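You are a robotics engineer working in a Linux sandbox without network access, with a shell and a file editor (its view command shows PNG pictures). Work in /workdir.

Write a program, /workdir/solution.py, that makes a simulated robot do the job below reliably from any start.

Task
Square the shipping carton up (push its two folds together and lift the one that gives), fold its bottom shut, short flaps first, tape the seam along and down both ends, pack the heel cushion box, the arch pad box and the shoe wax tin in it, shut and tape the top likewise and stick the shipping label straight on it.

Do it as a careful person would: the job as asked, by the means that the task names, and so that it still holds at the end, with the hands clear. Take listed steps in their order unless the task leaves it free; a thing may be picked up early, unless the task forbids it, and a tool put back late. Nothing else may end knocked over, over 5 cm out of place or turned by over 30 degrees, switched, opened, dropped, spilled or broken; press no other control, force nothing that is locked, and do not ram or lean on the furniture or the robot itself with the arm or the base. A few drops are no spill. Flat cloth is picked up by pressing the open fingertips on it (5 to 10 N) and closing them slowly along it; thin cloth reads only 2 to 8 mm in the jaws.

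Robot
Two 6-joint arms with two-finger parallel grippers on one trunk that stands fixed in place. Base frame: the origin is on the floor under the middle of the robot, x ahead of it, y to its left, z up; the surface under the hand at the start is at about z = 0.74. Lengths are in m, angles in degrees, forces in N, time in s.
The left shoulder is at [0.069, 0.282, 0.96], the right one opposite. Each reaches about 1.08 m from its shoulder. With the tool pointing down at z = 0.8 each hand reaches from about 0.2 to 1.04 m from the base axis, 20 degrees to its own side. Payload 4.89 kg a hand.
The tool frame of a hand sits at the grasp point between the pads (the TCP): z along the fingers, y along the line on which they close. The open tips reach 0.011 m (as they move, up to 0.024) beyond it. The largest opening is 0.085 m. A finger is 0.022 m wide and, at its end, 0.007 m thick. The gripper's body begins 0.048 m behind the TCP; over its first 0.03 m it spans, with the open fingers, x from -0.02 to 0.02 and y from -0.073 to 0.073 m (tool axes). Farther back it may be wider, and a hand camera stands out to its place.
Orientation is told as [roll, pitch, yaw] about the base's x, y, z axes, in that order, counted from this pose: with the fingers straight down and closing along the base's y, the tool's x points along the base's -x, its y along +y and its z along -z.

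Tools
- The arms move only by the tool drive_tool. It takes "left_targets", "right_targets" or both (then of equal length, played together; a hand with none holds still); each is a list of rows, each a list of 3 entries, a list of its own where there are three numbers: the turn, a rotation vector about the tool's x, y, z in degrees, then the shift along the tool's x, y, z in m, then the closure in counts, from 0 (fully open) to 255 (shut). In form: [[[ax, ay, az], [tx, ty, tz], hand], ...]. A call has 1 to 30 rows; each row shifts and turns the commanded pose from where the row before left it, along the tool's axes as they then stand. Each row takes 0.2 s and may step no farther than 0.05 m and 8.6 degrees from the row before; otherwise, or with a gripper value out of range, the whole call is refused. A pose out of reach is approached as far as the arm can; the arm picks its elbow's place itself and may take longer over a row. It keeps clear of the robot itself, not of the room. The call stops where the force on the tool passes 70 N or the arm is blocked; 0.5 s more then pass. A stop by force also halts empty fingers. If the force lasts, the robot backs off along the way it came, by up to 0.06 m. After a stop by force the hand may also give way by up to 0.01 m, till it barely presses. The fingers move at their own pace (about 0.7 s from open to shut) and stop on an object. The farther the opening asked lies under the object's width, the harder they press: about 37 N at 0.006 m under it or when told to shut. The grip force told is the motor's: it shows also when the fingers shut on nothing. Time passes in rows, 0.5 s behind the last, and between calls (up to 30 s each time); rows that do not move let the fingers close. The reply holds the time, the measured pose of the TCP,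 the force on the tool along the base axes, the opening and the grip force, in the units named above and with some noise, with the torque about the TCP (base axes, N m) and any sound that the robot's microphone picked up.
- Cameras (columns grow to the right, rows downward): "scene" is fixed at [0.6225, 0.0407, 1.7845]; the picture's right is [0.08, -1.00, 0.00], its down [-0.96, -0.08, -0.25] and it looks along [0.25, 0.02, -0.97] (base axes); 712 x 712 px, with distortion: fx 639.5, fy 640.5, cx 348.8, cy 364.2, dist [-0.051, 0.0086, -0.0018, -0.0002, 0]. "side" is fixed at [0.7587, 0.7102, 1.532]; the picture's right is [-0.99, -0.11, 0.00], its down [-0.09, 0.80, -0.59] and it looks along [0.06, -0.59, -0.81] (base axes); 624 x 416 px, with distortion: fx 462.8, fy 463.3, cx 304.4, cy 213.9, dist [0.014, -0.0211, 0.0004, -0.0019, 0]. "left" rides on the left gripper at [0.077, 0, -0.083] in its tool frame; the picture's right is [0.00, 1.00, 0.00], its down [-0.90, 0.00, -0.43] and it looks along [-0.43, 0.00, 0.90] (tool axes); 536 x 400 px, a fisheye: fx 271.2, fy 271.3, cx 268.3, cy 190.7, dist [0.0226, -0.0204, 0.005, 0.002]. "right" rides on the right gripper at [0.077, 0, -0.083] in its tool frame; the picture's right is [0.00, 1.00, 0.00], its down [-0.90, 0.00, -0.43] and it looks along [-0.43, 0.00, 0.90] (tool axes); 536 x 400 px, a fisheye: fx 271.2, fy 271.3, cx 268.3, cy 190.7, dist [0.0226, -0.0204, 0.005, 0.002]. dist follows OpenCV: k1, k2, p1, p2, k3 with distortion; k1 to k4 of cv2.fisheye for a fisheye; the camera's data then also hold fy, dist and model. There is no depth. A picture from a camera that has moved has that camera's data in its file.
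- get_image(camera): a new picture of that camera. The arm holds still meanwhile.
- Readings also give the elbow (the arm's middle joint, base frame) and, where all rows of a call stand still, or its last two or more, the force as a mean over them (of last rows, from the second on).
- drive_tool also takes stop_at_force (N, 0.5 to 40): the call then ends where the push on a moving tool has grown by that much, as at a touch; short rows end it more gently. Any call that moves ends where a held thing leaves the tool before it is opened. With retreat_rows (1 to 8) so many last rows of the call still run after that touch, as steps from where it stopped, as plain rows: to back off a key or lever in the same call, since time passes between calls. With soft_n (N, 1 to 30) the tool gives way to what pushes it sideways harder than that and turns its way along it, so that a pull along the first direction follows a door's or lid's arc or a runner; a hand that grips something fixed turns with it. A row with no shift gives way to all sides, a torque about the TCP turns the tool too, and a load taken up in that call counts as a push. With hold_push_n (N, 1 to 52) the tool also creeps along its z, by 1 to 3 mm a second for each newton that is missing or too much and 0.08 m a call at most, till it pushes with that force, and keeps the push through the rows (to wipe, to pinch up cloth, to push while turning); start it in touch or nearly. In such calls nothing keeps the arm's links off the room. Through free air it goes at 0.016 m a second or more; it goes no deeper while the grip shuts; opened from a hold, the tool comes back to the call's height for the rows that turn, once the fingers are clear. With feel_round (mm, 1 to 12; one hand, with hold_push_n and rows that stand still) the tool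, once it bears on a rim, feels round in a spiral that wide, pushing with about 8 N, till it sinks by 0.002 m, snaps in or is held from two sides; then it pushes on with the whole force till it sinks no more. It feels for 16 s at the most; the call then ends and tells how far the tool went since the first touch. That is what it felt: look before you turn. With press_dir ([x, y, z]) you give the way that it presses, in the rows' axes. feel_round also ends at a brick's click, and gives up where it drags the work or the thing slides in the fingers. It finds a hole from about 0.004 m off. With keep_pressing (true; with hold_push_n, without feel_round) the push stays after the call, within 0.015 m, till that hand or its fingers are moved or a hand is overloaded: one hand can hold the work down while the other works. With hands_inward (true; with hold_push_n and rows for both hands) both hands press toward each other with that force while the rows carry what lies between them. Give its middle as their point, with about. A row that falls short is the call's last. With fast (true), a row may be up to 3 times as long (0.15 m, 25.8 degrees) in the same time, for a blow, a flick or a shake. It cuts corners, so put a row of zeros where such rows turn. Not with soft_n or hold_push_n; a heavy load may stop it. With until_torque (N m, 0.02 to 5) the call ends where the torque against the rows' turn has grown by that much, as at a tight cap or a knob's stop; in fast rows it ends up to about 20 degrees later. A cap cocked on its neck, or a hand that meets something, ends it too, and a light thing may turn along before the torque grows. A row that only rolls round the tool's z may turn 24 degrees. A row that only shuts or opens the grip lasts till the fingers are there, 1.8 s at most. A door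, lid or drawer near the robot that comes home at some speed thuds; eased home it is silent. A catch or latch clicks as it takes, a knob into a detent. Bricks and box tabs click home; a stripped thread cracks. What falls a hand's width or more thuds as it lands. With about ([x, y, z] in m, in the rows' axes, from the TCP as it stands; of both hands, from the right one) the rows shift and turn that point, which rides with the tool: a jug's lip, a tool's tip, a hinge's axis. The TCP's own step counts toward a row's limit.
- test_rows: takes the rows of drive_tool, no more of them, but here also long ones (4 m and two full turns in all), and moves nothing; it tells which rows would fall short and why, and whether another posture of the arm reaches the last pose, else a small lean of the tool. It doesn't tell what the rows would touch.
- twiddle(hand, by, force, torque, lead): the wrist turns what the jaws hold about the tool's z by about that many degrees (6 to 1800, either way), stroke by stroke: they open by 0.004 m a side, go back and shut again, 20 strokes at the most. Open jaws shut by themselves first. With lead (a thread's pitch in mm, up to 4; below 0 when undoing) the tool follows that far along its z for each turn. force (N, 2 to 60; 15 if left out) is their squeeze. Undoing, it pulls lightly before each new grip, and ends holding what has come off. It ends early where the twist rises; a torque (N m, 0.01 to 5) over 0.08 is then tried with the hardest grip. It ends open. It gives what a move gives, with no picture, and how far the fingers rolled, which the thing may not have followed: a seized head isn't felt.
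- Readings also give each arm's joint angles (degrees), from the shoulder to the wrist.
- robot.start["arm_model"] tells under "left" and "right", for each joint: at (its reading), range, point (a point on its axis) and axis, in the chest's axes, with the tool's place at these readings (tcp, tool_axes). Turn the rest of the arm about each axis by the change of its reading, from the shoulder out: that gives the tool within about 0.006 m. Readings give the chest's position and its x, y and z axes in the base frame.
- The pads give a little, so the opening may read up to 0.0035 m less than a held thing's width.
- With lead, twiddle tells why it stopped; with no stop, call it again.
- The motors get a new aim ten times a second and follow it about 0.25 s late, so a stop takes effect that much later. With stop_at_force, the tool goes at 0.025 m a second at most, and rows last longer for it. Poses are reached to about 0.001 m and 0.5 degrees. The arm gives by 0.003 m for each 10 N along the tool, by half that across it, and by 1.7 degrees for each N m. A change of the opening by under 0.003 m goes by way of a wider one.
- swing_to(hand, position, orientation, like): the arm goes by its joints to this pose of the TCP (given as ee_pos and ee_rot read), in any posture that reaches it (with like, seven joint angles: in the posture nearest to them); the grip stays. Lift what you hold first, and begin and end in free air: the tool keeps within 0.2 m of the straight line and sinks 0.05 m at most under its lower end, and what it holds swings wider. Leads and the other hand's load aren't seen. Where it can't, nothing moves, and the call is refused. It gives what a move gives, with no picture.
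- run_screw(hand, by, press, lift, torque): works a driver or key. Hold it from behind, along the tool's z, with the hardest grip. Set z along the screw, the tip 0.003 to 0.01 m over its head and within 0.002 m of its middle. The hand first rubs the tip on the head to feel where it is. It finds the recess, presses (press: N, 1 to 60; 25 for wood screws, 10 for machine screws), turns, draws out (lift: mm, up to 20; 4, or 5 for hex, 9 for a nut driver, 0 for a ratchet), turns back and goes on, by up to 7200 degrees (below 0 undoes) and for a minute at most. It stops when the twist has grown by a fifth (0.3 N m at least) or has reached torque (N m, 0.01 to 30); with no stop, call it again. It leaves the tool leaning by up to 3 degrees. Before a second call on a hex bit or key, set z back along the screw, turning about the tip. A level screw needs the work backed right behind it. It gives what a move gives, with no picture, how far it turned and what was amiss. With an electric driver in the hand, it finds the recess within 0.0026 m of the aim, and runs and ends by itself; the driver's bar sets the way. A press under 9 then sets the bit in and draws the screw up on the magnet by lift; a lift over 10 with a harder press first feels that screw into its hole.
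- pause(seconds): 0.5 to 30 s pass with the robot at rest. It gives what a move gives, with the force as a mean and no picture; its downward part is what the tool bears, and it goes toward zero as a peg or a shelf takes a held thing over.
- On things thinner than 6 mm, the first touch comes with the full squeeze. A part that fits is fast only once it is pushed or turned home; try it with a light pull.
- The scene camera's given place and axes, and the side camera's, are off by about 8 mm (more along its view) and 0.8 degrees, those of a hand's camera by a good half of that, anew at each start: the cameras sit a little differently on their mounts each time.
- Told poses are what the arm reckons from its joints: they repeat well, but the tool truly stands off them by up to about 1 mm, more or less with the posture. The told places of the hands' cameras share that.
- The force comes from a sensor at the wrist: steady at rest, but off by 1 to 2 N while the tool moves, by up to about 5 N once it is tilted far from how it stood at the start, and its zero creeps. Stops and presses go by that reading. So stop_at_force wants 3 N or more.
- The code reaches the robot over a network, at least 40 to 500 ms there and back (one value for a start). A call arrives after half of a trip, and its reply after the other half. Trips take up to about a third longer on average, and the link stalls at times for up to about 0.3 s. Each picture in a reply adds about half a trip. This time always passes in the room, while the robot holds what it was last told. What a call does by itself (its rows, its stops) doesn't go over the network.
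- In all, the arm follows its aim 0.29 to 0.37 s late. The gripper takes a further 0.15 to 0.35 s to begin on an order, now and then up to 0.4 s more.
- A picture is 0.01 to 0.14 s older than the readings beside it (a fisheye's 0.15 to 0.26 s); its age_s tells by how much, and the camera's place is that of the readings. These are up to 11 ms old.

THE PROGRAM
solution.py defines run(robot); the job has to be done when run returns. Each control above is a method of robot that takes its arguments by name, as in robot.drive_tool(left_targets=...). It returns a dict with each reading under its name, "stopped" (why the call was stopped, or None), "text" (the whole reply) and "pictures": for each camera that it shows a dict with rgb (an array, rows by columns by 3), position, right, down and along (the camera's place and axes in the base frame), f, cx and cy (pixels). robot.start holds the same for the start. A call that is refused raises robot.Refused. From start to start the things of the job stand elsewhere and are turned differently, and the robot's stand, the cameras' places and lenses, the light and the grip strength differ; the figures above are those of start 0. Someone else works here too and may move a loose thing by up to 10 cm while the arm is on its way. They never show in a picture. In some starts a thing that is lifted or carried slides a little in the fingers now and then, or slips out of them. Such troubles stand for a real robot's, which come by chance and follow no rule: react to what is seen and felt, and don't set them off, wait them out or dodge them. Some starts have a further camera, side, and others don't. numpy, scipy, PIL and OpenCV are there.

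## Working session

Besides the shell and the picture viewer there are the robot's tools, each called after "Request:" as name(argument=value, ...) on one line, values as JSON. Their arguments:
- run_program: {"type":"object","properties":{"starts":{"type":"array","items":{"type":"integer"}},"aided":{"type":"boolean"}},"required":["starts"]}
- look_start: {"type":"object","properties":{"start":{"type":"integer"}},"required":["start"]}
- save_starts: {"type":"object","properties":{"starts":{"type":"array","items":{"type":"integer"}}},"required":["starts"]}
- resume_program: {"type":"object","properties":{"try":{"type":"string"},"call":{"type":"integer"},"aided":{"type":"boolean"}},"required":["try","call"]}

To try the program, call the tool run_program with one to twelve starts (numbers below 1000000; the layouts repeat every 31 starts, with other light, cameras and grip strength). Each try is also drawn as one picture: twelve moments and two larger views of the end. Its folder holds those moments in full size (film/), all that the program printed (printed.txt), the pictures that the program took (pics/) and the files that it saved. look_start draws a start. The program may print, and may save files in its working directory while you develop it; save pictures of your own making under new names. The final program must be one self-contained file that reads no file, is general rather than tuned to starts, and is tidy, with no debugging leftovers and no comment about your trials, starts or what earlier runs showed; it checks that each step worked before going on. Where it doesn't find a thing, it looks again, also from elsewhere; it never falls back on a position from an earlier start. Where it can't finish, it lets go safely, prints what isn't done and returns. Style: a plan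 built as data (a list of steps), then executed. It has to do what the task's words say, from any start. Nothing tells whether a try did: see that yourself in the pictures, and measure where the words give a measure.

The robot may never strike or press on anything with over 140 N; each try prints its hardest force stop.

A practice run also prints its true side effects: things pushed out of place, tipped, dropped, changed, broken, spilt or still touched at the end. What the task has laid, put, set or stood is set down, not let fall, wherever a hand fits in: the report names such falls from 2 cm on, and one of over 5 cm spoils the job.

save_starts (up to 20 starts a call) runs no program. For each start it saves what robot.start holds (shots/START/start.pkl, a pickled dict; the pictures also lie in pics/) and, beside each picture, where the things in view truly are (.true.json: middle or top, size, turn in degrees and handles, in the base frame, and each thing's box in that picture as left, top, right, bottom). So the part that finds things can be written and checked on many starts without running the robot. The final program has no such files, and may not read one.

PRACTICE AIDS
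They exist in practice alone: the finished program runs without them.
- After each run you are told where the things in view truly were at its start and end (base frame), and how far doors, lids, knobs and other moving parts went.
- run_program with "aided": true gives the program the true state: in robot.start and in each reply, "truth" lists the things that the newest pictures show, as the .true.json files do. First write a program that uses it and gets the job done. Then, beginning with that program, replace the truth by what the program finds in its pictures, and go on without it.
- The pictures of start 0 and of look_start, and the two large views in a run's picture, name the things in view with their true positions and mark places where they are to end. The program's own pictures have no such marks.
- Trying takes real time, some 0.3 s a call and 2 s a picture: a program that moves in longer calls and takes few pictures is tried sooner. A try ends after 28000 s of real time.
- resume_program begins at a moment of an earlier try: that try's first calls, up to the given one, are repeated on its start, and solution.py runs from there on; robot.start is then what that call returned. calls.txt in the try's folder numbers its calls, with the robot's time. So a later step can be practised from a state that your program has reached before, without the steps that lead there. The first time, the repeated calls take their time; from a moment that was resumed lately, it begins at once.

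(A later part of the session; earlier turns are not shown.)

```bash
cd /workdir; cat dev/job.py | sed -n 1,420p
```

```text
# -------------------------------------------------------------- hand poses

WORK_X, WORK_YAW = 0.735, 50
ACROSS = yawed(-90) @ DOWN
GUN_GRASP = Pose(vec(-0.173, 0.035, 0), frame(vec(sind(10), 0, -cosd(10)), X), 0.0)
GUN_BALLS = np.vstack([balls_along((0, 0, -0.016), (0, 0, 0.016), 0.011),
                       balls_along((-0.16, 0.035, 0), (-0.28, 0.035, 0), 0.016),
                       *(balls_along((-0.025, 0.02, k), (-0.06, 0.04, k), 0.016) for k in (-0.012, 0.012)),
                       np.c_[block(ROLL, (0.08, 0.08, 0.034), form=ROUND)[:, ::2].reshape(-1, 3), np.full(30, 0.014)]])

# The right wall's angle as the carton opens, the right hand's lean and the push of both hands in N.
OPENING_ARC = ((18, -5, 25), (25, -5, 20), (35, -5, 16), (50, -10, 11), (65, -15, 7))
BESIDE_FOLDS, LEAST_OPENING, AJAR, PAST_SQUARE = (0, -5, -7), 11, 17, 131

# How far the fingertips trail behind the hand as they drag the carton.
FINGER_GIVE = 0.005

# Spots along a fold, from its middle, and the most that the room at each of them counts for.
FOLD_SPOTS = ((0, 0.018), (0.012, 0.007), (-0.012, 0.007), (0.024, 0.006), (-0.024, 0.006))

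# The roller's way: along the seam and over the top face in mm, and the gun's steepness.
TAPE_UP_WALL = ((-117, -31, 100), (-117, -20, 100))
TAPE_ONTO_TOP = ((-117, -5, 100), (-124, 2, 99), (-124, 9, 97), (-117, 14, 93), (-107, 15, 88), (-105, 7, 85), (-80, 6, 83))
TAPE_FIRST_HALF = ((-50, 6, 80), (-20, 6, 75))
TAPE_SECOND_HALF = ((30, 5, 55), (80, 4.5, 34), (95, 5, 8), (110, 4.5, 2))
TAPE_ROUND_EDGE = ((117, 11, 0), (127, 7, 0), (130, -2, 0), (122, -7, 0), (122, -14, 0))
TAPE_OFF_EDGE = ((126, -10, 0), (131, -10, 0), (131, -12, 0), (122, -14, 0))
TAPE_START, TAPE_END, TAPE_BASE = (-122, -44, 100), (122, -42, 0), 0.0012

# The label's pinched end as it is laid: angle and distance from its far edge, and the hand's pitch.
LABEL_ARC = ((55, 0.135, 30), (51, 0.12, 30), (45, 0.119, 28), (32, 0.12, 28), (20, 0.121, 28), (12, 0.121, 28),
             (7, 0.119, 28))
LABEL_PINCH, LABEL_EDGE = 0.016, vec(-LABEL_LENGTH / 2, 0.038, TAPE_BASE)
LABEL_PEEL = (0, 0.01), (0.001, 0.02), (0.005, 0.04), (0.012, 0.06), (0.02, 0.09), (0.02, 0.13)


def touch_pose(point, normal, R, o=0.0):
    """The fingertips just touch the plane through a point, from the side that its normal faces."""
    return Pose.tip(point + normal * (0.011 * abs(R[:, 0] @ normal) + (0.007 + o / 2) * abs(R[:, 1] @ normal)), R, o)


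def leaning(lean, camera):
    """Axes of a hand that points down, its wrist leaning toward a level vector by its length in degrees."""
    angle = np.linalg.norm(lean)
    return frame(-Z * cosd(angle) - lean * (sind(angle) / max(angle, 1e-9)), camera)


def flap_pose(hinge, out, angle, radius, R, o=0.0, away=0.0):
    """The fingertips on the outside of a flap that is folded inward by an angle."""
    along, normal = Z * cosd(angle) - out * sind(angle), out * cosd(angle) + Z * sind(angle)
    return touch_pose(hinge + along * radius + normal * (BOARD + away), normal, R, o)


def wall_pose(hand, splay, pitch, flip, raised, away):
    """Both fingertips against an end wall, as seen from the middle of the carton."""
    out = Y * SIDE[hand]
    R = frame(vec(cosd(pitch), 0, -sind(pitch)) * cosd(splay) - out * sind(splay), out * flip)
    return Pose.tip(out * (HALF_LENGTH + away) + R[:, 0] * flip * 0.011 + raised, R, 0.05)


def fold_poses(angle, lean, push, pitch=0):
    """The hands at the two folds of the lying carton, as seen from the middle of its lowest wall."""
    R = rot(X, lean) @ rot(Y, -pitch) @ ACROSS
    fold = vec(0, -LENGTH / 2 - WIDTH * cosd(angle), BOARD + WIDTH * sind(angle))
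    overlap = 0.006 * (angle > 0) + 0.026 * sind(pitch)
    return {'left': Pose.tip(vec(0, LENGTH / 2 + 0.013 - push * SIDE_GIVE, 0.0015), ACROSS, 0.052),
            'right': Pose.tip(fold - R[:, 0] * (0.013 - push * SIDE_GIVE) + R[:, 2] * overlap, R, 0.052)}


def bending_pose(angle, lean, pitch, away=0.0):
    """The right fingertips against the right wall of the lying carton."""
    along, out = vec(0, -cosd(angle), sind(angle)), vec(0, -sind(angle), -cosd(angle))
    R = rot(X, lean * ramp(angle, 90, 125)) @ rot(Y, -pitch * ramp(angle, 25, 60)) @ ACROSS
    tip = along * WIDTH - Y * 0.014 - Z * 0.02 if angle < 90 else along * 0.16 + out * 0.003 - R[:, 0] * 0.011
    return Pose.tip(vec(0, -LENGTH / 2 - away, 0.003) + tip, R)


def squaring_balls():
    """The room that squaring takes: the right wall with the hand beside it, and the left wall as it leans out."""
    hand = bending_pose(AJAR, 0, 0, 0.008)
    walls = [balls_along(vec(x, y, 0), vec(x, y - WIDTH * cosd(angle), WIDTH * sind(angle)), 0.002)
             for y, angle in ((-LENGTH / 2, AJAR), (LENGTH / 2 - BOARD, PAST_SQUARE)) for x in np.arange(-0.14, 0.145, 0.01)]
    return np.vstack(walls + [moved_balls(hand_balls(0), hand.p, hand.R)])


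def roller_pose(along, up, steepness):
    """The hand that holds the gun's roller at a place given in mm, as seen from the middle of the seam."""
    nose = -vec(cosd(steepness), 0, sind(steepness))
    return GUN_GRASP.placed(vec(along / 1000, 0, up / 1000 + TAPE_BASE), np.column_stack([nose, np.cross(Y, nose), Y]))


def pinch_pose(point, ahead, pitch, o=0.0):
    """One finger under a sheet and one over it."""
    return Pose.tip(point, frame(ahead * cosd(pitch) - Z * sind(pitch), np.cross(ahead, Z))).opened(o)


def laying_pose(angle, distance, pitch):
    """The hand that lays the label, as seen from the middle of the seam."""
    return pinch_pose(LABEL_EDGE + vec(cosd(angle), 0, sind(angle)) * distance, -X, pitch)


def at(origin, Q, station):
    return {hand: pose.placed(origin, Q) for hand, pose in station.items()}


# --------------------------------------------------------------------- job

class Job:
    """The steps of the job. Each one looks, acts, and checks what it did."""

    def __init__(self, robot):
        self.rig = Rig(robot)
        self.bench = Bench(self.rig)
        self.carton = self.bench.carton
        self.held = dict.fromkeys(HANDS)
        self.homes = {}

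    def survey(self):
        self.bench.survey()

    def room_at(self, balls, place):
        moved = moved_balls(balls, vec(place[0], place[1], TABLE), yawed(place[2]))
        return self.rig.room_gap(moved, ('bench', 'carton'))

    # ---- squaring up

    def spot_at_fold(self, hand, place):
        """The room that a hand finds beside a fold of the flat carton, and how far from the fold's middle."""
        pose = fold_poses(*BESIDE_FOLDS)[hand]
        balls = moved_balls(hand_balls(pose.o), pose.p + Y * WIDTH / 2, pose.R)
        balls = balls[balls[:, 2] < 0.12]
        return max((min(self.room_at(balls + (along, 0, 0, 0), place), most), along) for along, most in FOLD_SPOTS)

    def sliding_way(self):
        """Places through which the flat carton slides to where the hands have room at its folds; none if they have."""
        start = self.carton.place[:3]
        corners = block(Z * 0.004, (2 * (LONG_HINGE + FLAP), LENGTH + WIDTH + BOARD, 0))[0]
        rim = np.vstack([balls_along(a, b, 0.002) for a, b in zip(corners, np.roll(corners, 1, 0))])

        def room(place):
            gap = self.room_at(rim, place)
            return gap if gap < 0 else min(gap, *(self.spot_at_fold(hand, place)[0] for hand in HANDS))

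        def merit(place):
            return room(place) - 0.05 * abs(place[0] - 0.75) - 0.0002 * abs(place[2]) - 0.02 * abs(place[1] - 0.04)

        if 0.735 < start[0] < 0.81 and abs(start[2]) < 10 and room(start) > 0.008:
            return []
        goal = vec(*max(product(np.arange(0.75, 0.812, 0.015), start[1] + np.arange(-0.1, 0.1, 0.004), (-7, 0, 7)), key=merit))
        nudges = np.array(list(product((0, -0.004, 0.004, -0.008, 0.008), (0, -0.004, 0.004, -0.008, 0.008), [0])))
        way = [start]
        for left in range(max(4, int(abs(goal[2] - start[2]) / 3)) + 2, 1, -1):
            ahead = way[-1] + (goal - way[-1]) / left
            way.append(ahead + max(nudges, key=lambda n: min(self.room_at(rim, ahead + n), 0.008) - 0.1 * np.abs(n).sum()))
        return way[1:] + [goal]

    def make_room(self):
        """Slides the flat carton, under the fingertips, to where both folds can be reached."""
        rig, carton, way = self.rig, self.carton, self.sliding_way()

        def press(place, height, spots):
            return at(vec(place[0], place[1], TABLE + height), yawed(place[2]),
                      {h: Pose.tip(vec(-spots[1], spots[0] * SIDE[h], 0), ACROSS, 0.052) for h in HANDS})

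        if not way or carton.shear > LEAST_OPENING:
            return
        spots = rig.choose([(0.15, 0), (0.15, 0.05), (0.15, 0.09), (0.12, 0.09), (0.1, 0.1)],
                           lambda spots: [press(place, 0.1, spots) for place in (carton.place, way[-1])])
        self.bench.approach(carton, press(carton.place, 0.1, spots))
        way = self.sliding_way() or way[-1:]
        led = way + X * np.clip(way[-1][0] - carton.place[0], -FINGER_GIVE, FINGER_GIVE)
        rig.move(press(carton.place, 0.025, spots))
        rig.move(*(press(place, 0.004, spots) for place in (carton.place, carton.place, *led)), step=0.01, turn=3)
        rig.move(press(led[-1], 0.02, spots), press(led[-1], 0.1, spots))
        carton.place[:3] = way[-1]
        self.bench.find(carton)
        require(not self.sliding_way() or carton.is_near(way[-1], 0.008, 3), 'the carton did not slide along')

    def open_up(self):
        """Pushes the two folds together and lifts the one that gives."""
        rig, carton = self.rig, self.carton
        along = {hand: self.spot_at_fold(hand, carton.place)[1] for hand in HANDS}

        def folds(angle, lean, push, pitch=0, shift=0.0, up=0.0):
            poses = fold_poses(angle, lean, push, pitch)
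            return at(carton.front(), carton.axes(), {h: poses[h] + vec(along[h], -shift, up) for h in HANDS})

        def room_to_square(shift):
            balls = moved_balls(squaring_balls() - (0, shift, 0, 0), carton.front(), carton.axes())
            return min(rig.room_gap(balls, ['carton', 'bench', 'order board']), 0.01)

        def arc(shift, pitch):
            return [folds(*way, pitch * ramp(way[0], 18, 50), shift * ramp(way[0], 25, 50)) for way in OPENING_ARC]

        def gives(push):
            rig.move(folds(10, -5, push), step=0.005, dwell=3)
            rig.move(*arc(shift, pitch)[:3], step=0.012)
            return (rig.force('left') - rig.force('right')) @ carton.axes()[:, 1] / 2 < 26

        if carton.shear > LEAST_OPENING:
            return
        self.bench.approach(carton, folds(*BESIDE_FOLDS, up=0.11))
        shifts = max(np.linspace(0, 0.02, 5), key=room_to_square), 0.025
        shift, pitch = rig.choose(product(shifts, (0, 10, 20, 30)), lambda option: arc(*option)[2:],
                                  ['carton', 'bench', 'order board', *self.bench.goods], 0.01)
        require(rig.move(folds(*BESIDE_FOLDS), stop_at_force=8), 'something is in the way')
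        lifted = folds(0, -5, 11)
        lifted['right'] += carton.axes() @ vec(0, 0.001, 0.03)
        carton.opened = True
        rig.move(folds(0, -5, 10), lifted, step=0.007)
        if not any(gives(push) for push in (32, 45)):
            rig.move(lifted, folds(0, -5, 10), folds(*BESIDE_FOLDS), step=0.012)
            raise Failure('neither fold gives')
        rig.move(*arc(shift, pitch)[3:], step=0.012)
        rig.pause(3)
        rig.move(folds(50, -10, 0, pitch, shift), folds(35, -5, -5, pitch, shift), folds(22, 0, -8, pitch, shift, 0.03), step=0.02)
        carton.place[:2] -= shift * carton.axes()[:2, 1]
        carton.place = carton.sheared(AJAR)
        self.bench.find(carton)
        require(carton.shear > LEAST_OPENING, 'the carton did not open')

    def set_square(self):
        """Holds the carton by a flap and bends its walls past square, so that they spring back to it."""
        rig, carton = self.rig, self.carton
        R = rot(Y, -55) @ DOWN

        def pin(back, up):
            return at(carton.front(), carton.axes(), {'left': touch_pose(vec(-0.124 - back, -0.026, BOARD + up), Z, R)})

        def bend(angle, slant, away=0.0, up=0.0):
            return at(carton.front() + Z * up, carton.axes(), {'right': bending_pose(angle, *slant, away)})

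        start = carton.shear
        slant = rig.choose(product((0, 15, 30), (15, 25, 35)),
                           lambda slant: [{**pin(0, 0.02), **bend(a, slant)} for a in (60, 90, 110, PAST_SQUARE)], ['carton'])
        away = rig.choose((0.008, 0.003), lambda away: [bend(start, slant, away)], ['carton'], 0.014)
        self.bench.approach(carton, {**pin(0.06, 0.04), **bend(start, slant, away, 0.07)}, margin=0.02)
        way = {**pin(0.025, 0.01), **bend(start, slant, away, 0.03)}, {**pin(0, 0.005), **bend(start, slant, away)}
        require(rig.move(*way, step=0.03, stop_at_force=12), 'something is in the way')
        rig.move(pin(0, -0.0045), step=0.005, dwell=1)
        rig.move(*(bend(angle, slant) for angle in np.linspace(start, PAST_SQUARE, 10)), step=0.035)
        rig.pause(8)
        rig.move(*(bend(angle, slant) for angle in (120, 105, 90, 75)), bend(65, slant, 0.02), step=0.035)
        rig.move({**pin(0, 0.012), **bend(65, slant, 0.03, 0.03)}, pin(0.06, 0.04))
        carton.place = carton.sheared(80)
        self.bench.find(carton)
        require(carton.shear > 72, 'the carton does not stay square')

    # ---- turning the carton

    def work_place(self):
        """The place on the bench with the most room round the standing carton."""
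        probe = np.array([[0, 0, 0.04, 0], [0.05, 0, 0.04, 0]])
        y = max(np.arange(-0.08, 0.16, 0.005),
                key=lambda y: min(self.room_at(probe, (WORK_X, y, 0)), 0.225) - 0.1 * abs(y - 0.04))
        return vec(WORK_X, y)

    def carry(self, tipped, yaw):
        """Takes the carton between both hands and sets it down at the work place, tipped and turned."""
        rig, carton = self.rig, self.carton
        tip, goal = tipped - carton.tipped, np.r_[self.work_place(), yaw]

        def way():
            corners = all_corners(carton.shape(90, *carton.place[4:])) - Z * carton.height(90, carton.tipped)
            frames = []
            for share, lift in [(0, 0)] + [(f, 0.014) for f in np.linspace(0, 1, 13)] + [(1, -0.0015)]:
                x, y, turn = carton.place[:3] + (goal - carton.place[:3]) * share
                Q = yawed(turn) @ rot(Y, tip * share)
                frames.append((vec(x, y, TABLE + lift - (corners @ Q[2]).min()), Q))
            return frames

        def hold(frame, away, grips):
            return at(*frame, {h: wall_pose(h, *grip, away) for h, grip in grips.items()})

        def stations(grips):
            return [hold(frames[0], 0.03, grips), hold(frames[-1], 0.025, grips)] + [hold(f, 0, grips) for f in frames[::2]]

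        if not tip and carton.is_near(goal, 0.035, 9):
            return
        frames, grips, raised = way(), {}, rot(Y, -tip) @ Z * 0.012 * (tipped == TOP_UP)
        pitches = (45, 55, 35, 65, 25) if tip else (60, 75, 45, 90)
        options = [(splay, pitch, flip, raised) for splay, pitch, flip in product((45, 35, 55, 28, 65, 20), pitches, (1, -1))
                   if flip > 0 or splay >= 45]
        for hand in HANDS:
            grips[hand] = rig.choose(options, lambda grip: stations({**grips, hand: grip}), ['carton'])
        self.bench.approach(carton, hold(frames[0], 0.03, grips))
        frames = way()
        rig.move(hold(frames[0], -0.005, grips), step=0.01, dwell=1)
        carton.elsewhere = [carton.place]
        carton.place = np.r_[goal, carton.shear if carton.bottom_shut else 90, FLAPS_OPEN if tip else carton.flaps, tipped]
        rig.move(*(hold(frame, -0.005, grips) for frame in frames[1:-1]), dwell=1)
        rig.move(hold(frames[-1], -0.005, grips), hold(frames[-1], 0.025, grips), step=0.007)
        views = self.bench.find(carton)
        require(carton.tipped == tipped and carton.is_near(goal, 0.035, 9), 'the carton did not go along')
        if tipped == BOTTOM_UP and carton.flaps.max() < 20:
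            self.bench.calibrate(views)

    def keep_in_place(self):
        """Brings the carton back if it has left the work place."""
        self.carry(self.carton.tipped, WORK_YAW)

    # ---- flaps

    def fold_short_flaps(self, angle):
        """Bends both short flaps past flat, so that they stay down."""
        rig, carton = self.rig, self.carton

        def flap(hand, pitch, angle, away=0.0):
            origin, Q = carton.top()
            out = Q[:, 0] * SIDE[hand]
            return flap_pose(origin + out * LENGTH / 2 + Z * (SHORT_HINGE - HALF_HEIGHT), out, angle, 0.06,
                             rot(Y, -pitch) @ leaning(out * 15, out), away=away)

        def flaps(angle, away=0.0):
            return {hand: flap(hand, pitch, angle, away) for hand, pitch in pitches.items()}

        self.keep_in_place()
        pitches = {h: rig.choose((15, 22, 30), lambda pitch: [{h: flap(h, pitch, a, 0.025)} for a in (0, 40, 80)], ['carton'])
                   for h in HANDS}
        self.bench.approach(carton, flaps(0, 0.025))
        rig.move(flaps(0), *(flaps(a) for a in np.linspace(15, 95, 7)))
        rig.move(flaps((95 + angle) / 2), flaps(angle), stop_at_force=15)
        rig.pause(4)
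        rig.move(*(flaps(a) for a in np.linspace(100, 40, 5)), flaps(30, 0.03))
        carton.flaps[:] = SHORT_FOLDED
        self.bench.find(carton)
        require(carton.flaps[0] > 45, 'the short flaps do not stay down')

    def fold_long_flaps(self):
        """Holds the short flaps down and folds the long ones over them."""
        rig, carton = self.rig, self.carton

        def press(height):
            R = leaning(Y * (1 + 12 * ramp(height, 0.03, 0.11)), -Y)
            return {'left': touch_pose(vec(0, -0.04 + 0.02 * ramp(height, 0.03, 0.11), height), Z, R, OPEN).placed(*carton.top())}

        def flap(hand, angle, away=0.0, lean=None):
            out, radius = -Y * SIDE[hand], {'left': 0.08, 'right': 0.084}[hand]
            R = leaning(leans[hand] if lean is None else lean, out)
            pose = flap_pose(out * WIDTH / 2 - Z * 0.001, out, angle, radius - (radius - 0.055) * angle / 90, R, 0.05, away)
            return {hand: pose.placed(*carton.top())}

        if carton.flaps[1] > 35:
            return
        self.keep_in_place()
        leans = {'right': Y * 22, 'left': rig.choose([vec(along, -15, 0) for along in (0, 10, 20, 30)],
                                                     lambda lean: [flap('left', a, 0.02, lean) for a in (0, 45, 90)], ['carton'])}
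        self.bench.approach(carton, {**press(0.11), **flap('right', 0, 0.025)})
        rig.move(press(0.03), press(0), step=0.025)
        rig.move(press(-0.028), dwell=1, stop_at_force=20)
        rig.move(*(flap('right', a) for a in (0, 8, 16, 25, 35, 45, 60, 75, 90)), flap('right', 90, -0.004))
        rig.move(press(0.125))
        rig.travel(flap('left', 0, 0.02))
        rig.move(*(flap('left', a) for a in np.linspace(0, 92, 9)))
        rig.pause(4)
        rig.move(*({**flap('left', a, away), **flap('right', a, away)} for a, away in ((70, 0), (50, 0), (35, 0.03))))
        carton.flaps[:] = LONG_FOLDED
        self.bench.find(carton)
        require(carton.flaps[1] > 35, 'the long flaps do not stay down')

    # ---- taking and setting down

    def take(self, hand, thing, grasps, width, balls):
        """Picks a thing up by one of its grasps; where reach is short, the hand leans and the thing tilts into it."""
        rig, bench = self.rig, self.bench
        openings = (max(width + 0.02, min(width + 0.033, 0.07)), width + 0.015, width + 0.01, width + 0.007)

        def reach(opening, roll, grasp):
            pose = grasp.placed(thing.foot(), thing.axes())
            return Pose(pose.p, pose.R @ rot(X, roll), opening)

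        opening, roll, grasp = rig.choose(product(openings, (0, -5, 5, -10, 10), grasps),
                                          lambda option: [{hand: reach(*option).back(d)} for d in (0, 0.08)],
                                          [thing.name, 'order board', 'bench'], 0.004)
        bench.approach(thing, {hand: reach(opening, roll, grasp).back(0.08) - thing.sidestep()})
        pose = reach(opening, roll, grasp)
        reached = rig.move({hand: pose - thing.sidestep()}, {hand: pose}, stop_at_force=15)
        if reached:
            rig.grip(**{hand: 0.0})
        if not reached or abs(rig.opening(hand) - width) > 0.007:
            rig.grip(**{hand: opening})
            bench.missing.append(thing)
            raise Failure('the %s is not in the fingers' % thing.name)
        self.held[hand] = Held(thing, grasp, balls)
        self.homes.setdefault(thing, (pose, thing.place))
        rig.load[hand] = self.held[hand].load()
        bench.things.remove(thing)
        bench.map_room()
        rig.move({hand: rig.aim[hand] + Z * 0.015}, {hand: rig.aim[hand] + vec(-0.01, 0, 0.07)}, step=0.025)
        self.check_hold(hand)

    def is_holding(self, hand):
        return self.rig.opening(hand) > 0.006

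    def feel_hold(self, hand):
        require(self.is_holding(hand), 'the %s has slipped out of the fingers' % self.held[hand].name)

    def see_hold(self, hand):
        """Sees how the thing sits in the hand."""
        held, views = self.held[hand], self.bench.shoot(hand)
        self.feel_hold(hand)
        held.pose = self.rig.measured(hand)
        fit = refine(held, held.place, views)
        if fit.share < 0.7:
            fit = best_fit(fit, [refine(held, place, views) for place in held.other_shapes()], 0.1)
        if fit.share > 0.5:
            held.place = fit.place
        self.rig.load[hand] = held.load()

    def check_hold(self, hand):
        self.see_hold(hand)
        held = self.held[hand]
        require(np.abs(held.place[:3]).max() < 0.013 and abs(held.place[3]) < held.thing.most_turn,
                'the %s has slid in the fingers' % held.name)

    def set_down(self, hand, pose):
        """Lowers the held thing from over its place until it stands, and opens the fingers as the pose says."""
        rig, held = self.rig, self.held[hand]
```

```bash
cd /workdir; sed -n 420,790p dev/job.py
```

```text
        rig, held = self.rig, self.held[hand]
        shut = held.carrying(pose).opened(0.0)
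        self.feel_hold(hand)
        for force in (3.5, 6):
            touched = not rig.move({hand: shut - Z * 0.025}, step=0.004, stop_at_force=force)
            self.feel_hold(hand)
            require(touched, 'the %s finds nothing to stand on' % held.name)
            if rig.aim[hand].p[2] < shut.p[2] + 0.005:
                break
        self.held[hand] = rig.load[hand] = None
        del self.homes[held.thing]
        rig.grip(**{hand: pose.o})

    def put_back(self, hand):
        """Sets the held thing down where it was first taken from."""
        rig, held = self.rig, self.held[hand]
        pose, place = self.homes[held.thing]
        rig.travel({OTHER[hand]: PARKED[OTHER[hand]], hand: held.carrying(pose.opened(0.0) + vec(-0.01, 0, 0.11))})
        self.see_hold(hand)
        rig.move(*({hand: held.carrying(pose.opened(0.0) + Z * up)} for up in (0.1, 0.02)), step=0.025, stop_at_force=12)
        self.set_down(hand, pose)
        held.thing.place = place
        self.bench.things.append(held.thing)
        self.bench.map_room()
        rig.move(*({hand: rig.aim[hand].back(distance) - held.thing.sidestep()} for distance in (0, 0.08)))

    # ---- taping

    def draw_gun_out(self):
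        """Slides and turns the gun, under the fingertips, away from the back of the bench, where the hand has no room."""
        rig, bench, gun, first = self.rig, self.bench, self.bench.gun, self.bench.gun_at_first

        def too_far(point):
            return (gun.spot(point) - first.spot(point))[0]

        def press(height, turn, shift=0.0):
            return {'right': Pose.tip(gun.spot(ROLL + Z * (ROLL_TOP + height)) - X * shift, yawed(turn) @ DOWN, 0.06)}

        while (excess := too_far(HANDLE)) > 0.015:
            shift, twist = np.clip(too_far(ROLL) + 0.005, 0, 0.06), np.clip(wrap(first.place[2] - gun.place[2]), -45, 45)
            turn = rig.choose(range(0, 360, 30), lambda turn: [press(0, turn), press(0, turn + twist, shift)], [gun.name], 0.03)
            bench.approach(gun, press(0.07, turn))
            require(not rig.move(press(-0.012, turn), stop_at_force=5), 'the tape gun is not under the fingers')
            height = (rig.aim['right'].p - press(0, turn)['right'].p)[2] - 0.004
            rig.move(press(height, turn), dwell=1)
            rig.move(press(height, turn + twist, shift), step=0.008, turn=3, stop_at_force=15)
            rig.move({'right': rig.aim['right'] + Z * 0.08})
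            bench.find(gun)
            require(too_far(HANDLE) < excess - 0.005, 'the tape gun did not slide along')

    def take_gun(self):
        self.draw_gun_out()
        self.take('right', self.bench.gun, [GUN_GRASP + Z * GUN_HEIGHT], 0.022, GUN_BALLS + (0, 0, GUN_HEIGHT, 0))

    def return_gun(self):
        if self.bench.gun in self.homes:
            if not self.held['right']:
                self.take_gun()
            self.put_back('right')

    def tape(self):
        """Holds the long flaps shut and runs a strip up one end, along the seam and down the other end."""
        rig, carton, offset = self.rig, self.carton, np.zeros(3)

        def hold(height, o):
            return {'left': touch_pose(vec(0.06, 0, height), Z, leaning(X * 20, X), o).placed(*carton.top())}

        def steady(height, along, lean):
            return {'left': touch_pose(vec(along, -0.07, height), Z, leaning(-Y * lean, -Y)).placed(origin, Q)}

        def roller(way_point):
            return {'right': self.held['right'].carrying(roller_pose(*(way_point + offset)).placed(origin, Q))}

        def roll(way, step):
            rig.move(*(roller(way_point) for way_point in way), step=step, turn=6, dwell=2)

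        def lay(way, step):
            roll(way, step)
            require(not rig.heard('snap'), 'the tape has torn')

        def lean_on_end(force):
            """Corrects the way toward this push on the far wall; tells whether the push is nearly there."""
            excess = (rig.force('right') - idle_force) @ Q[:, 0] - force
            offset[0] += np.clip(excess * 0.4, -2.5, 2.5)
            return excess > -2.5

        self.keep_in_place()
        self.take_gun()
        self.bench.approach(carton, hold(0.11, OPEN))
        origin, Q = carton.top()
        rig.move(hold(0.06, OPEN), hold(0.004, 0.065), hold(-0.009, 0.065), step=0.014)
        carton.flaps[:] = FLAPS_SHUT
        self.bench.map_room()

        rig.travel(roller(TAPE_START - X * 25))
        self.check_hold('right')
        roll([TAPE_START - X * 12], 0.012)
        idle_force, idle_torque, reach, push = rig.force('right'), rig.torque('right'), -4.0, 0.0
        rig.sounds, shut, walls = '', rig.opening('right'), []
        while push < 6 - 1.5 * rig.heard('rip') and rig.opening('right') < shut + 0.001 - 0.0006 * rig.heard('rip'):
            reach += np.clip((5.7 - push) * 1.2, 1, 4)
            require(reach < 24, 'the roller does not meet the carton')
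            roll([TAPE_START + X * reach], 0.006)
            push = (rig.torque('right') - idle_torque) @ Q[:, 1] / 0.164
            walls += [reach - push * 1.2] * bool(push > 3)
        offset[0] = min(walls, default=reach - push * 1.2)
        lay(TAPE_UP_WALL, 0.008)
        require(rig.heard('rip'), 'the tape did not take hold')
        lay(TAPE_ONTO_TOP, 0.008)
        offset[1] = np.clip(((rig.force('right') - idle_force)[2] - 10) * 0.35, -4, 4)
        lay(TAPE_FIRST_HALF, 0.012)

        rest = [roller(way_point) for way_point in TAPE_FIRST_HALF[-1:] + TAPE_SECOND_HALF + (TAPE_END,)]
        spot = rig.choose(product((0, -0.03, 0.03), (15, 25, 35)),
                          lambda spot: [{**steady(0, *spot), **station} for station in rest], ['carton'])
        rig.move({'left': rig.aim['left'].back(0.04).opened(OPEN) + Q[:, 0] * 0.02})
        rig.travel(steady(0.03, *spot), margin=0.015)
        free_force = rig.force('left')
        rig.move(steady(-0.005, *spot), step=0.012, dwell=2)
        rig.bear_down('left', 20, free_force)

        lay(TAPE_SECOND_HALF, 0.012)
        offset[:2] = offset[0] + offset[1], 0
        lay(TAPE_ROUND_EDGE, 0.005)
        for _ in range(6):
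            if (rig.force('right') - idle_force)[2] > 5:
                lay(TAPE_OFF_EDGE, 0.005)
            elif lean_on_end(5.5):
                break
            else:
                lay(TAPE_ROUND_EDGE[-1:], 0.005)
        roll([TAPE_END], 0.008)
        for steepness in (40, 48, 52, 55, 58, 61, 65, 70):
            lean_on_end(5.5 if steepness < 50 else 7)
            roll([TAPE_END + Z * steepness], 0.008)
            if rig.heard('snap'):
                break
        rig.move(roller(TAPE_END + vec(30, 0, steepness)), steady(0.05, *spot), step=0.015)

    def check_tape(self):
        """Looks for flaps that stay shut, and for the strip along the seam and on both end walls."""
        bench, carton, views = self.bench, self.carton, []
        azimuths = {'left': (140, 120, 160), 'right': (300, 285, 270)}
        spots = [(vec(along, 0, 0), Z) for along in np.linspace(-0.1, 0.1, 7)]
        spots += [(vec(end * HALF_LENGTH, 0, -depth), X * end) for end in (-1, 1) for depth in (0.012, 0.025)]

        def is_taped(spot, normal):
            origin, Q = carton.top()
            points = origin + (spot + np.outer((-0.055, -0.008, 0.008, 0.055), Y)) @ Q.T
            contrasts = [view.tape_contrast(points, Q @ normal) for view in views]
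            return max((c for c in contrasts if c is not None), default=1) > 0.12

        for turn in range(3):
            self.rig.travel(bench.viewpoints(carton.top()[0], HANDS, turn, azimuths, 0.26, 0.2))
            views = bench.shoot('scene', *HANDS) + views
            if not bench.locate(carton, views[:3]):
                views = bench.find(carton)
            bench.map_room()
            require(carton.flaps[1] > 80, 'the flaps do not stay shut')
            spots = [spot for spot in spots if not is_taped(*spot)]
            if not spots:
                carton.bottom_shut = True
                return
        raise Failure('the tape does not cover the seam')

    # ---- packing

    def pack(self, name, along, across, inset, camera, lean):
        """Sets an article on the carton's floor, at a place given from its middle; it goes in clear of the wall."""
        rig, bench, carton, article = self.rig, self.bench, self.carton, self.bench.goods[name]
        width, grasp = article.extent(article.place[4])[1], Pose(Z * 0.028, leaning(-Y * lean, Y * camera), 0.0)
        corners = all_corners(article.shape_in_hand())

        def stowed(inset=0.0, up=0.0):
            return (grasp + vec(along, across + inset, 2 * BOARD + up)).placed(carton.foot(), carton.top()[1])

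        if article not in bench.things:
            return
        self.keep_in_place()
        grasps = sorted((grasp.placed(Z * article.place[3], yawed(turn)) for turn in article.grip_turns()),
                        key=lambda option: np.linalg.norm(turn_between(article.axes() @ option.R, stowed().R)))
        self.take('left', article, grasps, width, np.c_[corners, np.full(len(corners), 0.002)])
        bench.approach(carton, {'left': stowed(inset, 0.215)})
        self.check_hold('left')
        way = stowed(inset, 0.21), stowed(inset, 0.05), stowed(inset, 0.05), stowed(0, 0.048)
        if not rig.move(*({'left': self.held['left'].carrying(pose)} for pose in way), step=0.025, dwell=1, stop_at_force=20):
            self.feel_hold('left')
            require(rig.aim['left'].p[2] < stowed(up=0.075).p[2], 'something is in the way')
            rig.move({'left': rig.aim['left'] + Z * 0.008})
        self.set_down('left', stowed().opened(width + 0.012))
        rig.move({'left': rig.aim['left'] + Z * 0.05}, {'left': stowed(inset / 2, 0.22).opened(width + 0.012)}, step=0.035)
        if not bench.is_packed(article):
            bench.lose(article, article.place)
            raise Failure('the %s is not in the carton' % name)

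    # ---- labelling

    def label_poses(self):
        """The left hand looks on while the right one holds the label over the carton."""
        watch = self.bench.viewpoints(self.carton.top()[0], ['left'], 0, {'left': (60, 80, 40)}, 0.24, 0.17)
        return {**watch, 'right': laying_pose(60, 0.16, 30).placed(*self.carton.top())}

    def peel_label(self):
        """Pinches the label's free end and peels it off the feeder."""
        rig, bench, feeder = self.rig, self.bench, self.bench.feeder

        def peel(ahead, up, o=0.0, pitch=20):
            point = vec(LABEL_PINCH - LABEL_LENGTH / 2 + ahead, 0, FEEDER_HEIGHT + 0.0005 + up)
            return {'right': pinch_pose(point, X, pitch, o).placed(feeder.foot(), feeder.axes())}

        if feeder not in bench.settled:
            self.keep_in_place()
            bench.approach(feeder, peel(-0.045, 0.002, 0.03, 27), margin=0.015)
            rig.move(peel(0, 0.002, 0.03), step=0.015)
            rig.move(peel(0, 0.006), dwell=4, may_stop=True)
            rig.move(*(peel(*way) for way in LABEL_PEEL), step=0.012)
            rig.load['right'] = balls_along((0, 0, 0.07), (0, 0, 0.1), 0.05)
            bench.settled.append(feeder)
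        rig.travel(self.label_poses())
        if refine(feeder, feeder.place, bench.shoot('scene'), bench.others(feeder)).share > 0.7:
            rig.load['right'] = None
            bench.settled.remove(feeder)
            raise Failure('the label is still on the feeder')

    def lay_label(self):
        """Lays the label along one top flap, from its far edge on, and presses it down."""
        rig, carton = self.rig, self.carton

        def press(along, height, lean):
            return {'left': touch_pose(LABEL_EDGE + vec(along, 0, height), Z, leaning(lean, -X), 0.05).placed(*carton.top())}

        def dabs(*spots):
            return [press(along, height, lean) for along in spots for height in (0.01, -0.004, -0.004, 0.01)]

        if rig.load['right'] is None:
            return
        self.bench.approach(carton, self.label_poses())
        rig.load['right'] = None
        rig.move(*({'right': laying_pose(*way).placed(*carton.top())} for way in LABEL_ARC), step=0.009)
        lean = rig.choose([vec(along, across, 0) for across in (-8, 0, 8, 16) for along in (-8, 0)],
                          lambda lean: [{**press(along, 0.03, lean), 'right': rig.aim['right']} for along in (0.023, 0.06)],
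                          ['carton'], 0.012)
        rig.travel(press(0.023, 0.03, lean), margin=0.015)
        rig.move(*dabs(0.023, 0.06)[:-1], step=0.012)
        loose = rig.aim['right'].opened(0.008) + Z * 0.001
        rig.move({'right': loose}, dwell=3, may_stop=True)
        rig.move({'right': loose.back(0.04)}, {'right': loose.back(0.08) + Z * 0.03}, step=0.008)
        rig.move(press(0.06, 0.01, lean), *dabs(0.095, 0.122), press(0.122, 0.06, lean), step=0.012)

    def check_label(self):
        bench, carton = self.bench, self.carton
        views = bench.find(carton)
        origin, Q = carton.top()
        label = Label('label', *(origin + Q[:, 1] * LABEL_EDGE[1])[:2], carton.place[2] + 90, origin[2] - TABLE + 0.001)
        require(bench.locate(label, views), 'the label is not on the carton')
        require(abs(wrap(label.place[2] - carton.place[2], 90)) < 5, 'the label is not straight')

    # ---- ending, and mending what went wrong

    def withdraw(self):
        self.rig.travel(PARKED)

    def free_hands(self):
        """Takes the hands off whatever they touch, notes what they have lost and puts back what they hold."""
        rig, bench, retreats = self.rig, self.bench, {}
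        rig.pause()
        for hand, held in self.held.items():
            if held and not self.is_holding(hand):
                pose, place = self.homes[held.thing]
                bench.lose(held.thing, np.r_[place[:2] + (rig.aim[hand].p - pose.p)[:2], place[2:]])
                self.held[hand] = rig.load[hand] = None
            if rig.room_gap(rig.body(hand), ['back']) < 0.02:
                aim = rig.aim[hand] if rig.load[hand] is not None else rig.aim[hand].opened(max(rig.aim[hand].o, 0.01))
                retreats[hand] = max(aim.back(0.04) + Z * 0.02, aim + Z * 0.05, key=lambda pose: min(slack(joints(hand, pose)), 0))
        if retreats:
            rig.move(retreats, step=0.015, may_stop=True)
        for hand in HANDS:
            if self.held[hand]:
                self.put_back(hand)

    def recover(self):
        """After a step has failed, frees the hands and looks anew, from other sides."""
        bench = self.bench
        self.free_hands()
        if bench.surveyed:
            for thing in dict.fromkeys(bench.missing + [self.carton]):
                if isinstance(thing, Article) and thing.dropped and bench.is_packed(thing):
                    bench.things.remove(thing)
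                else:
                    bench.find(thing)
                bench.missing = [other for other in bench.missing if other is not thing]

    def let_go(self):
        """Sets down, right where it is, whatever could not be put back."""
        rig = self.rig
        for hand in HANDS:
            if rig.load[hand] is not None:
                rig.move({hand: rig.aim[hand] + Z * (TABLE - rig.aim[hand].p[2])}, stop_at_force=4)
                rig.load[hand] = None
                rig.grip(**{hand: OPEN})
                rig.move({hand: rig.aim[hand] + Z * 0.1}, may_stop=True)


# A step that fails is tried again, after going back by so many steps.
Step = namedtuple('Step', 'title action arguments back tries', defaults=((), 0, 6))

PLAN = [
    Step('find the things on the bench', Job.survey),
    Step('make room at the folds of the carton', Job.make_room),
    Step('push the folds together and lift one', Job.open_up, back=1),
    Step('set the carton square', Job.set_square),
    Step('stand it bottom up', Job.carry, (BOTTOM_UP, 0)),
    Step('turn its bottom seam to the gun', Job.carry, (BOTTOM_UP, WORK_YAW)),
    Step('fold the short bottom flaps', Job.fold_short_flaps, (125,)),
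    Step('fold the long bottom flaps', Job.fold_long_flaps),
    Step('tape the bottom', Job.tape),
    Step('put the gun back', Job.return_gun),
    Step('check the bottom tape', Job.check_tape, back=2, tries=4),
    Step('lay the carton on its side', Job.carry, (TURNED, 0)),
    Step('stand it top up', Job.carry, (TOP_UP, 0)),
    Step('turn its top seam to the gun', Job.carry, (TOP_UP, WORK_YAW)),
    Step('pack the heel cushion box', Job.pack, ('heel cushion box', 0.036, -0.033, 0.009, 1, 3)),
    Step('pack the arch pad box', Job.pack, ('arch pad box', -0.036, -0.022, 0, 1, 4)),
    Step('pack the shoe wax tin', Job.pack, ('shoe wax tin', 0.036, 0.06, -0.015, -1, 12)),
    Step('fold the short top flaps', Job.fold_short_flaps, (120,)),
    Step('fold the long top flaps', Job.fold_long_flaps),
    Step('tape the top', Job.tape),
    Step('put the gun back', Job.return_gun),
    Step('check the top tape', Job.check_tape, back=2, tries=4),
    Step('peel the label off the feeder', Job.peel_label),
    Step('stick the label on', Job.lay_label),
    Step('check the label', Job.check_label, tries=2),
    Step('take the hands away', Job.withdraw),
]


def run(robot):
    job, troubles = Job(robot), (Failure, ValueError, robot.Refused)
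    number, failures, setbacks = 0, Counter(), 0
    while number < len(PLAN):
        step = PLAN[number]
        try:
            job.bench.side = setbacks
            if setbacks:
                job.recover()
                setbacks = 0
            step.action(job, *step.arguments)
            number += 1
        except troubles as trouble:
            print('Trouble while trying to %s: %s.' % (step.title, trouble))
            failures[number] += 1
            if failures[number] >= step.tries:
                break
            number, setbacks = number - step.back * (not setbacks), failures[number]
    else:
        print('The carton is packed, taped and labelled.')
        return
    for action in (job.free_hands, job.let_go, job.withdraw):
        with suppress(*troubles):
            action()
    print('Not done: %s.' % '; '.join(step.title for step in PLAN[number:]))
```

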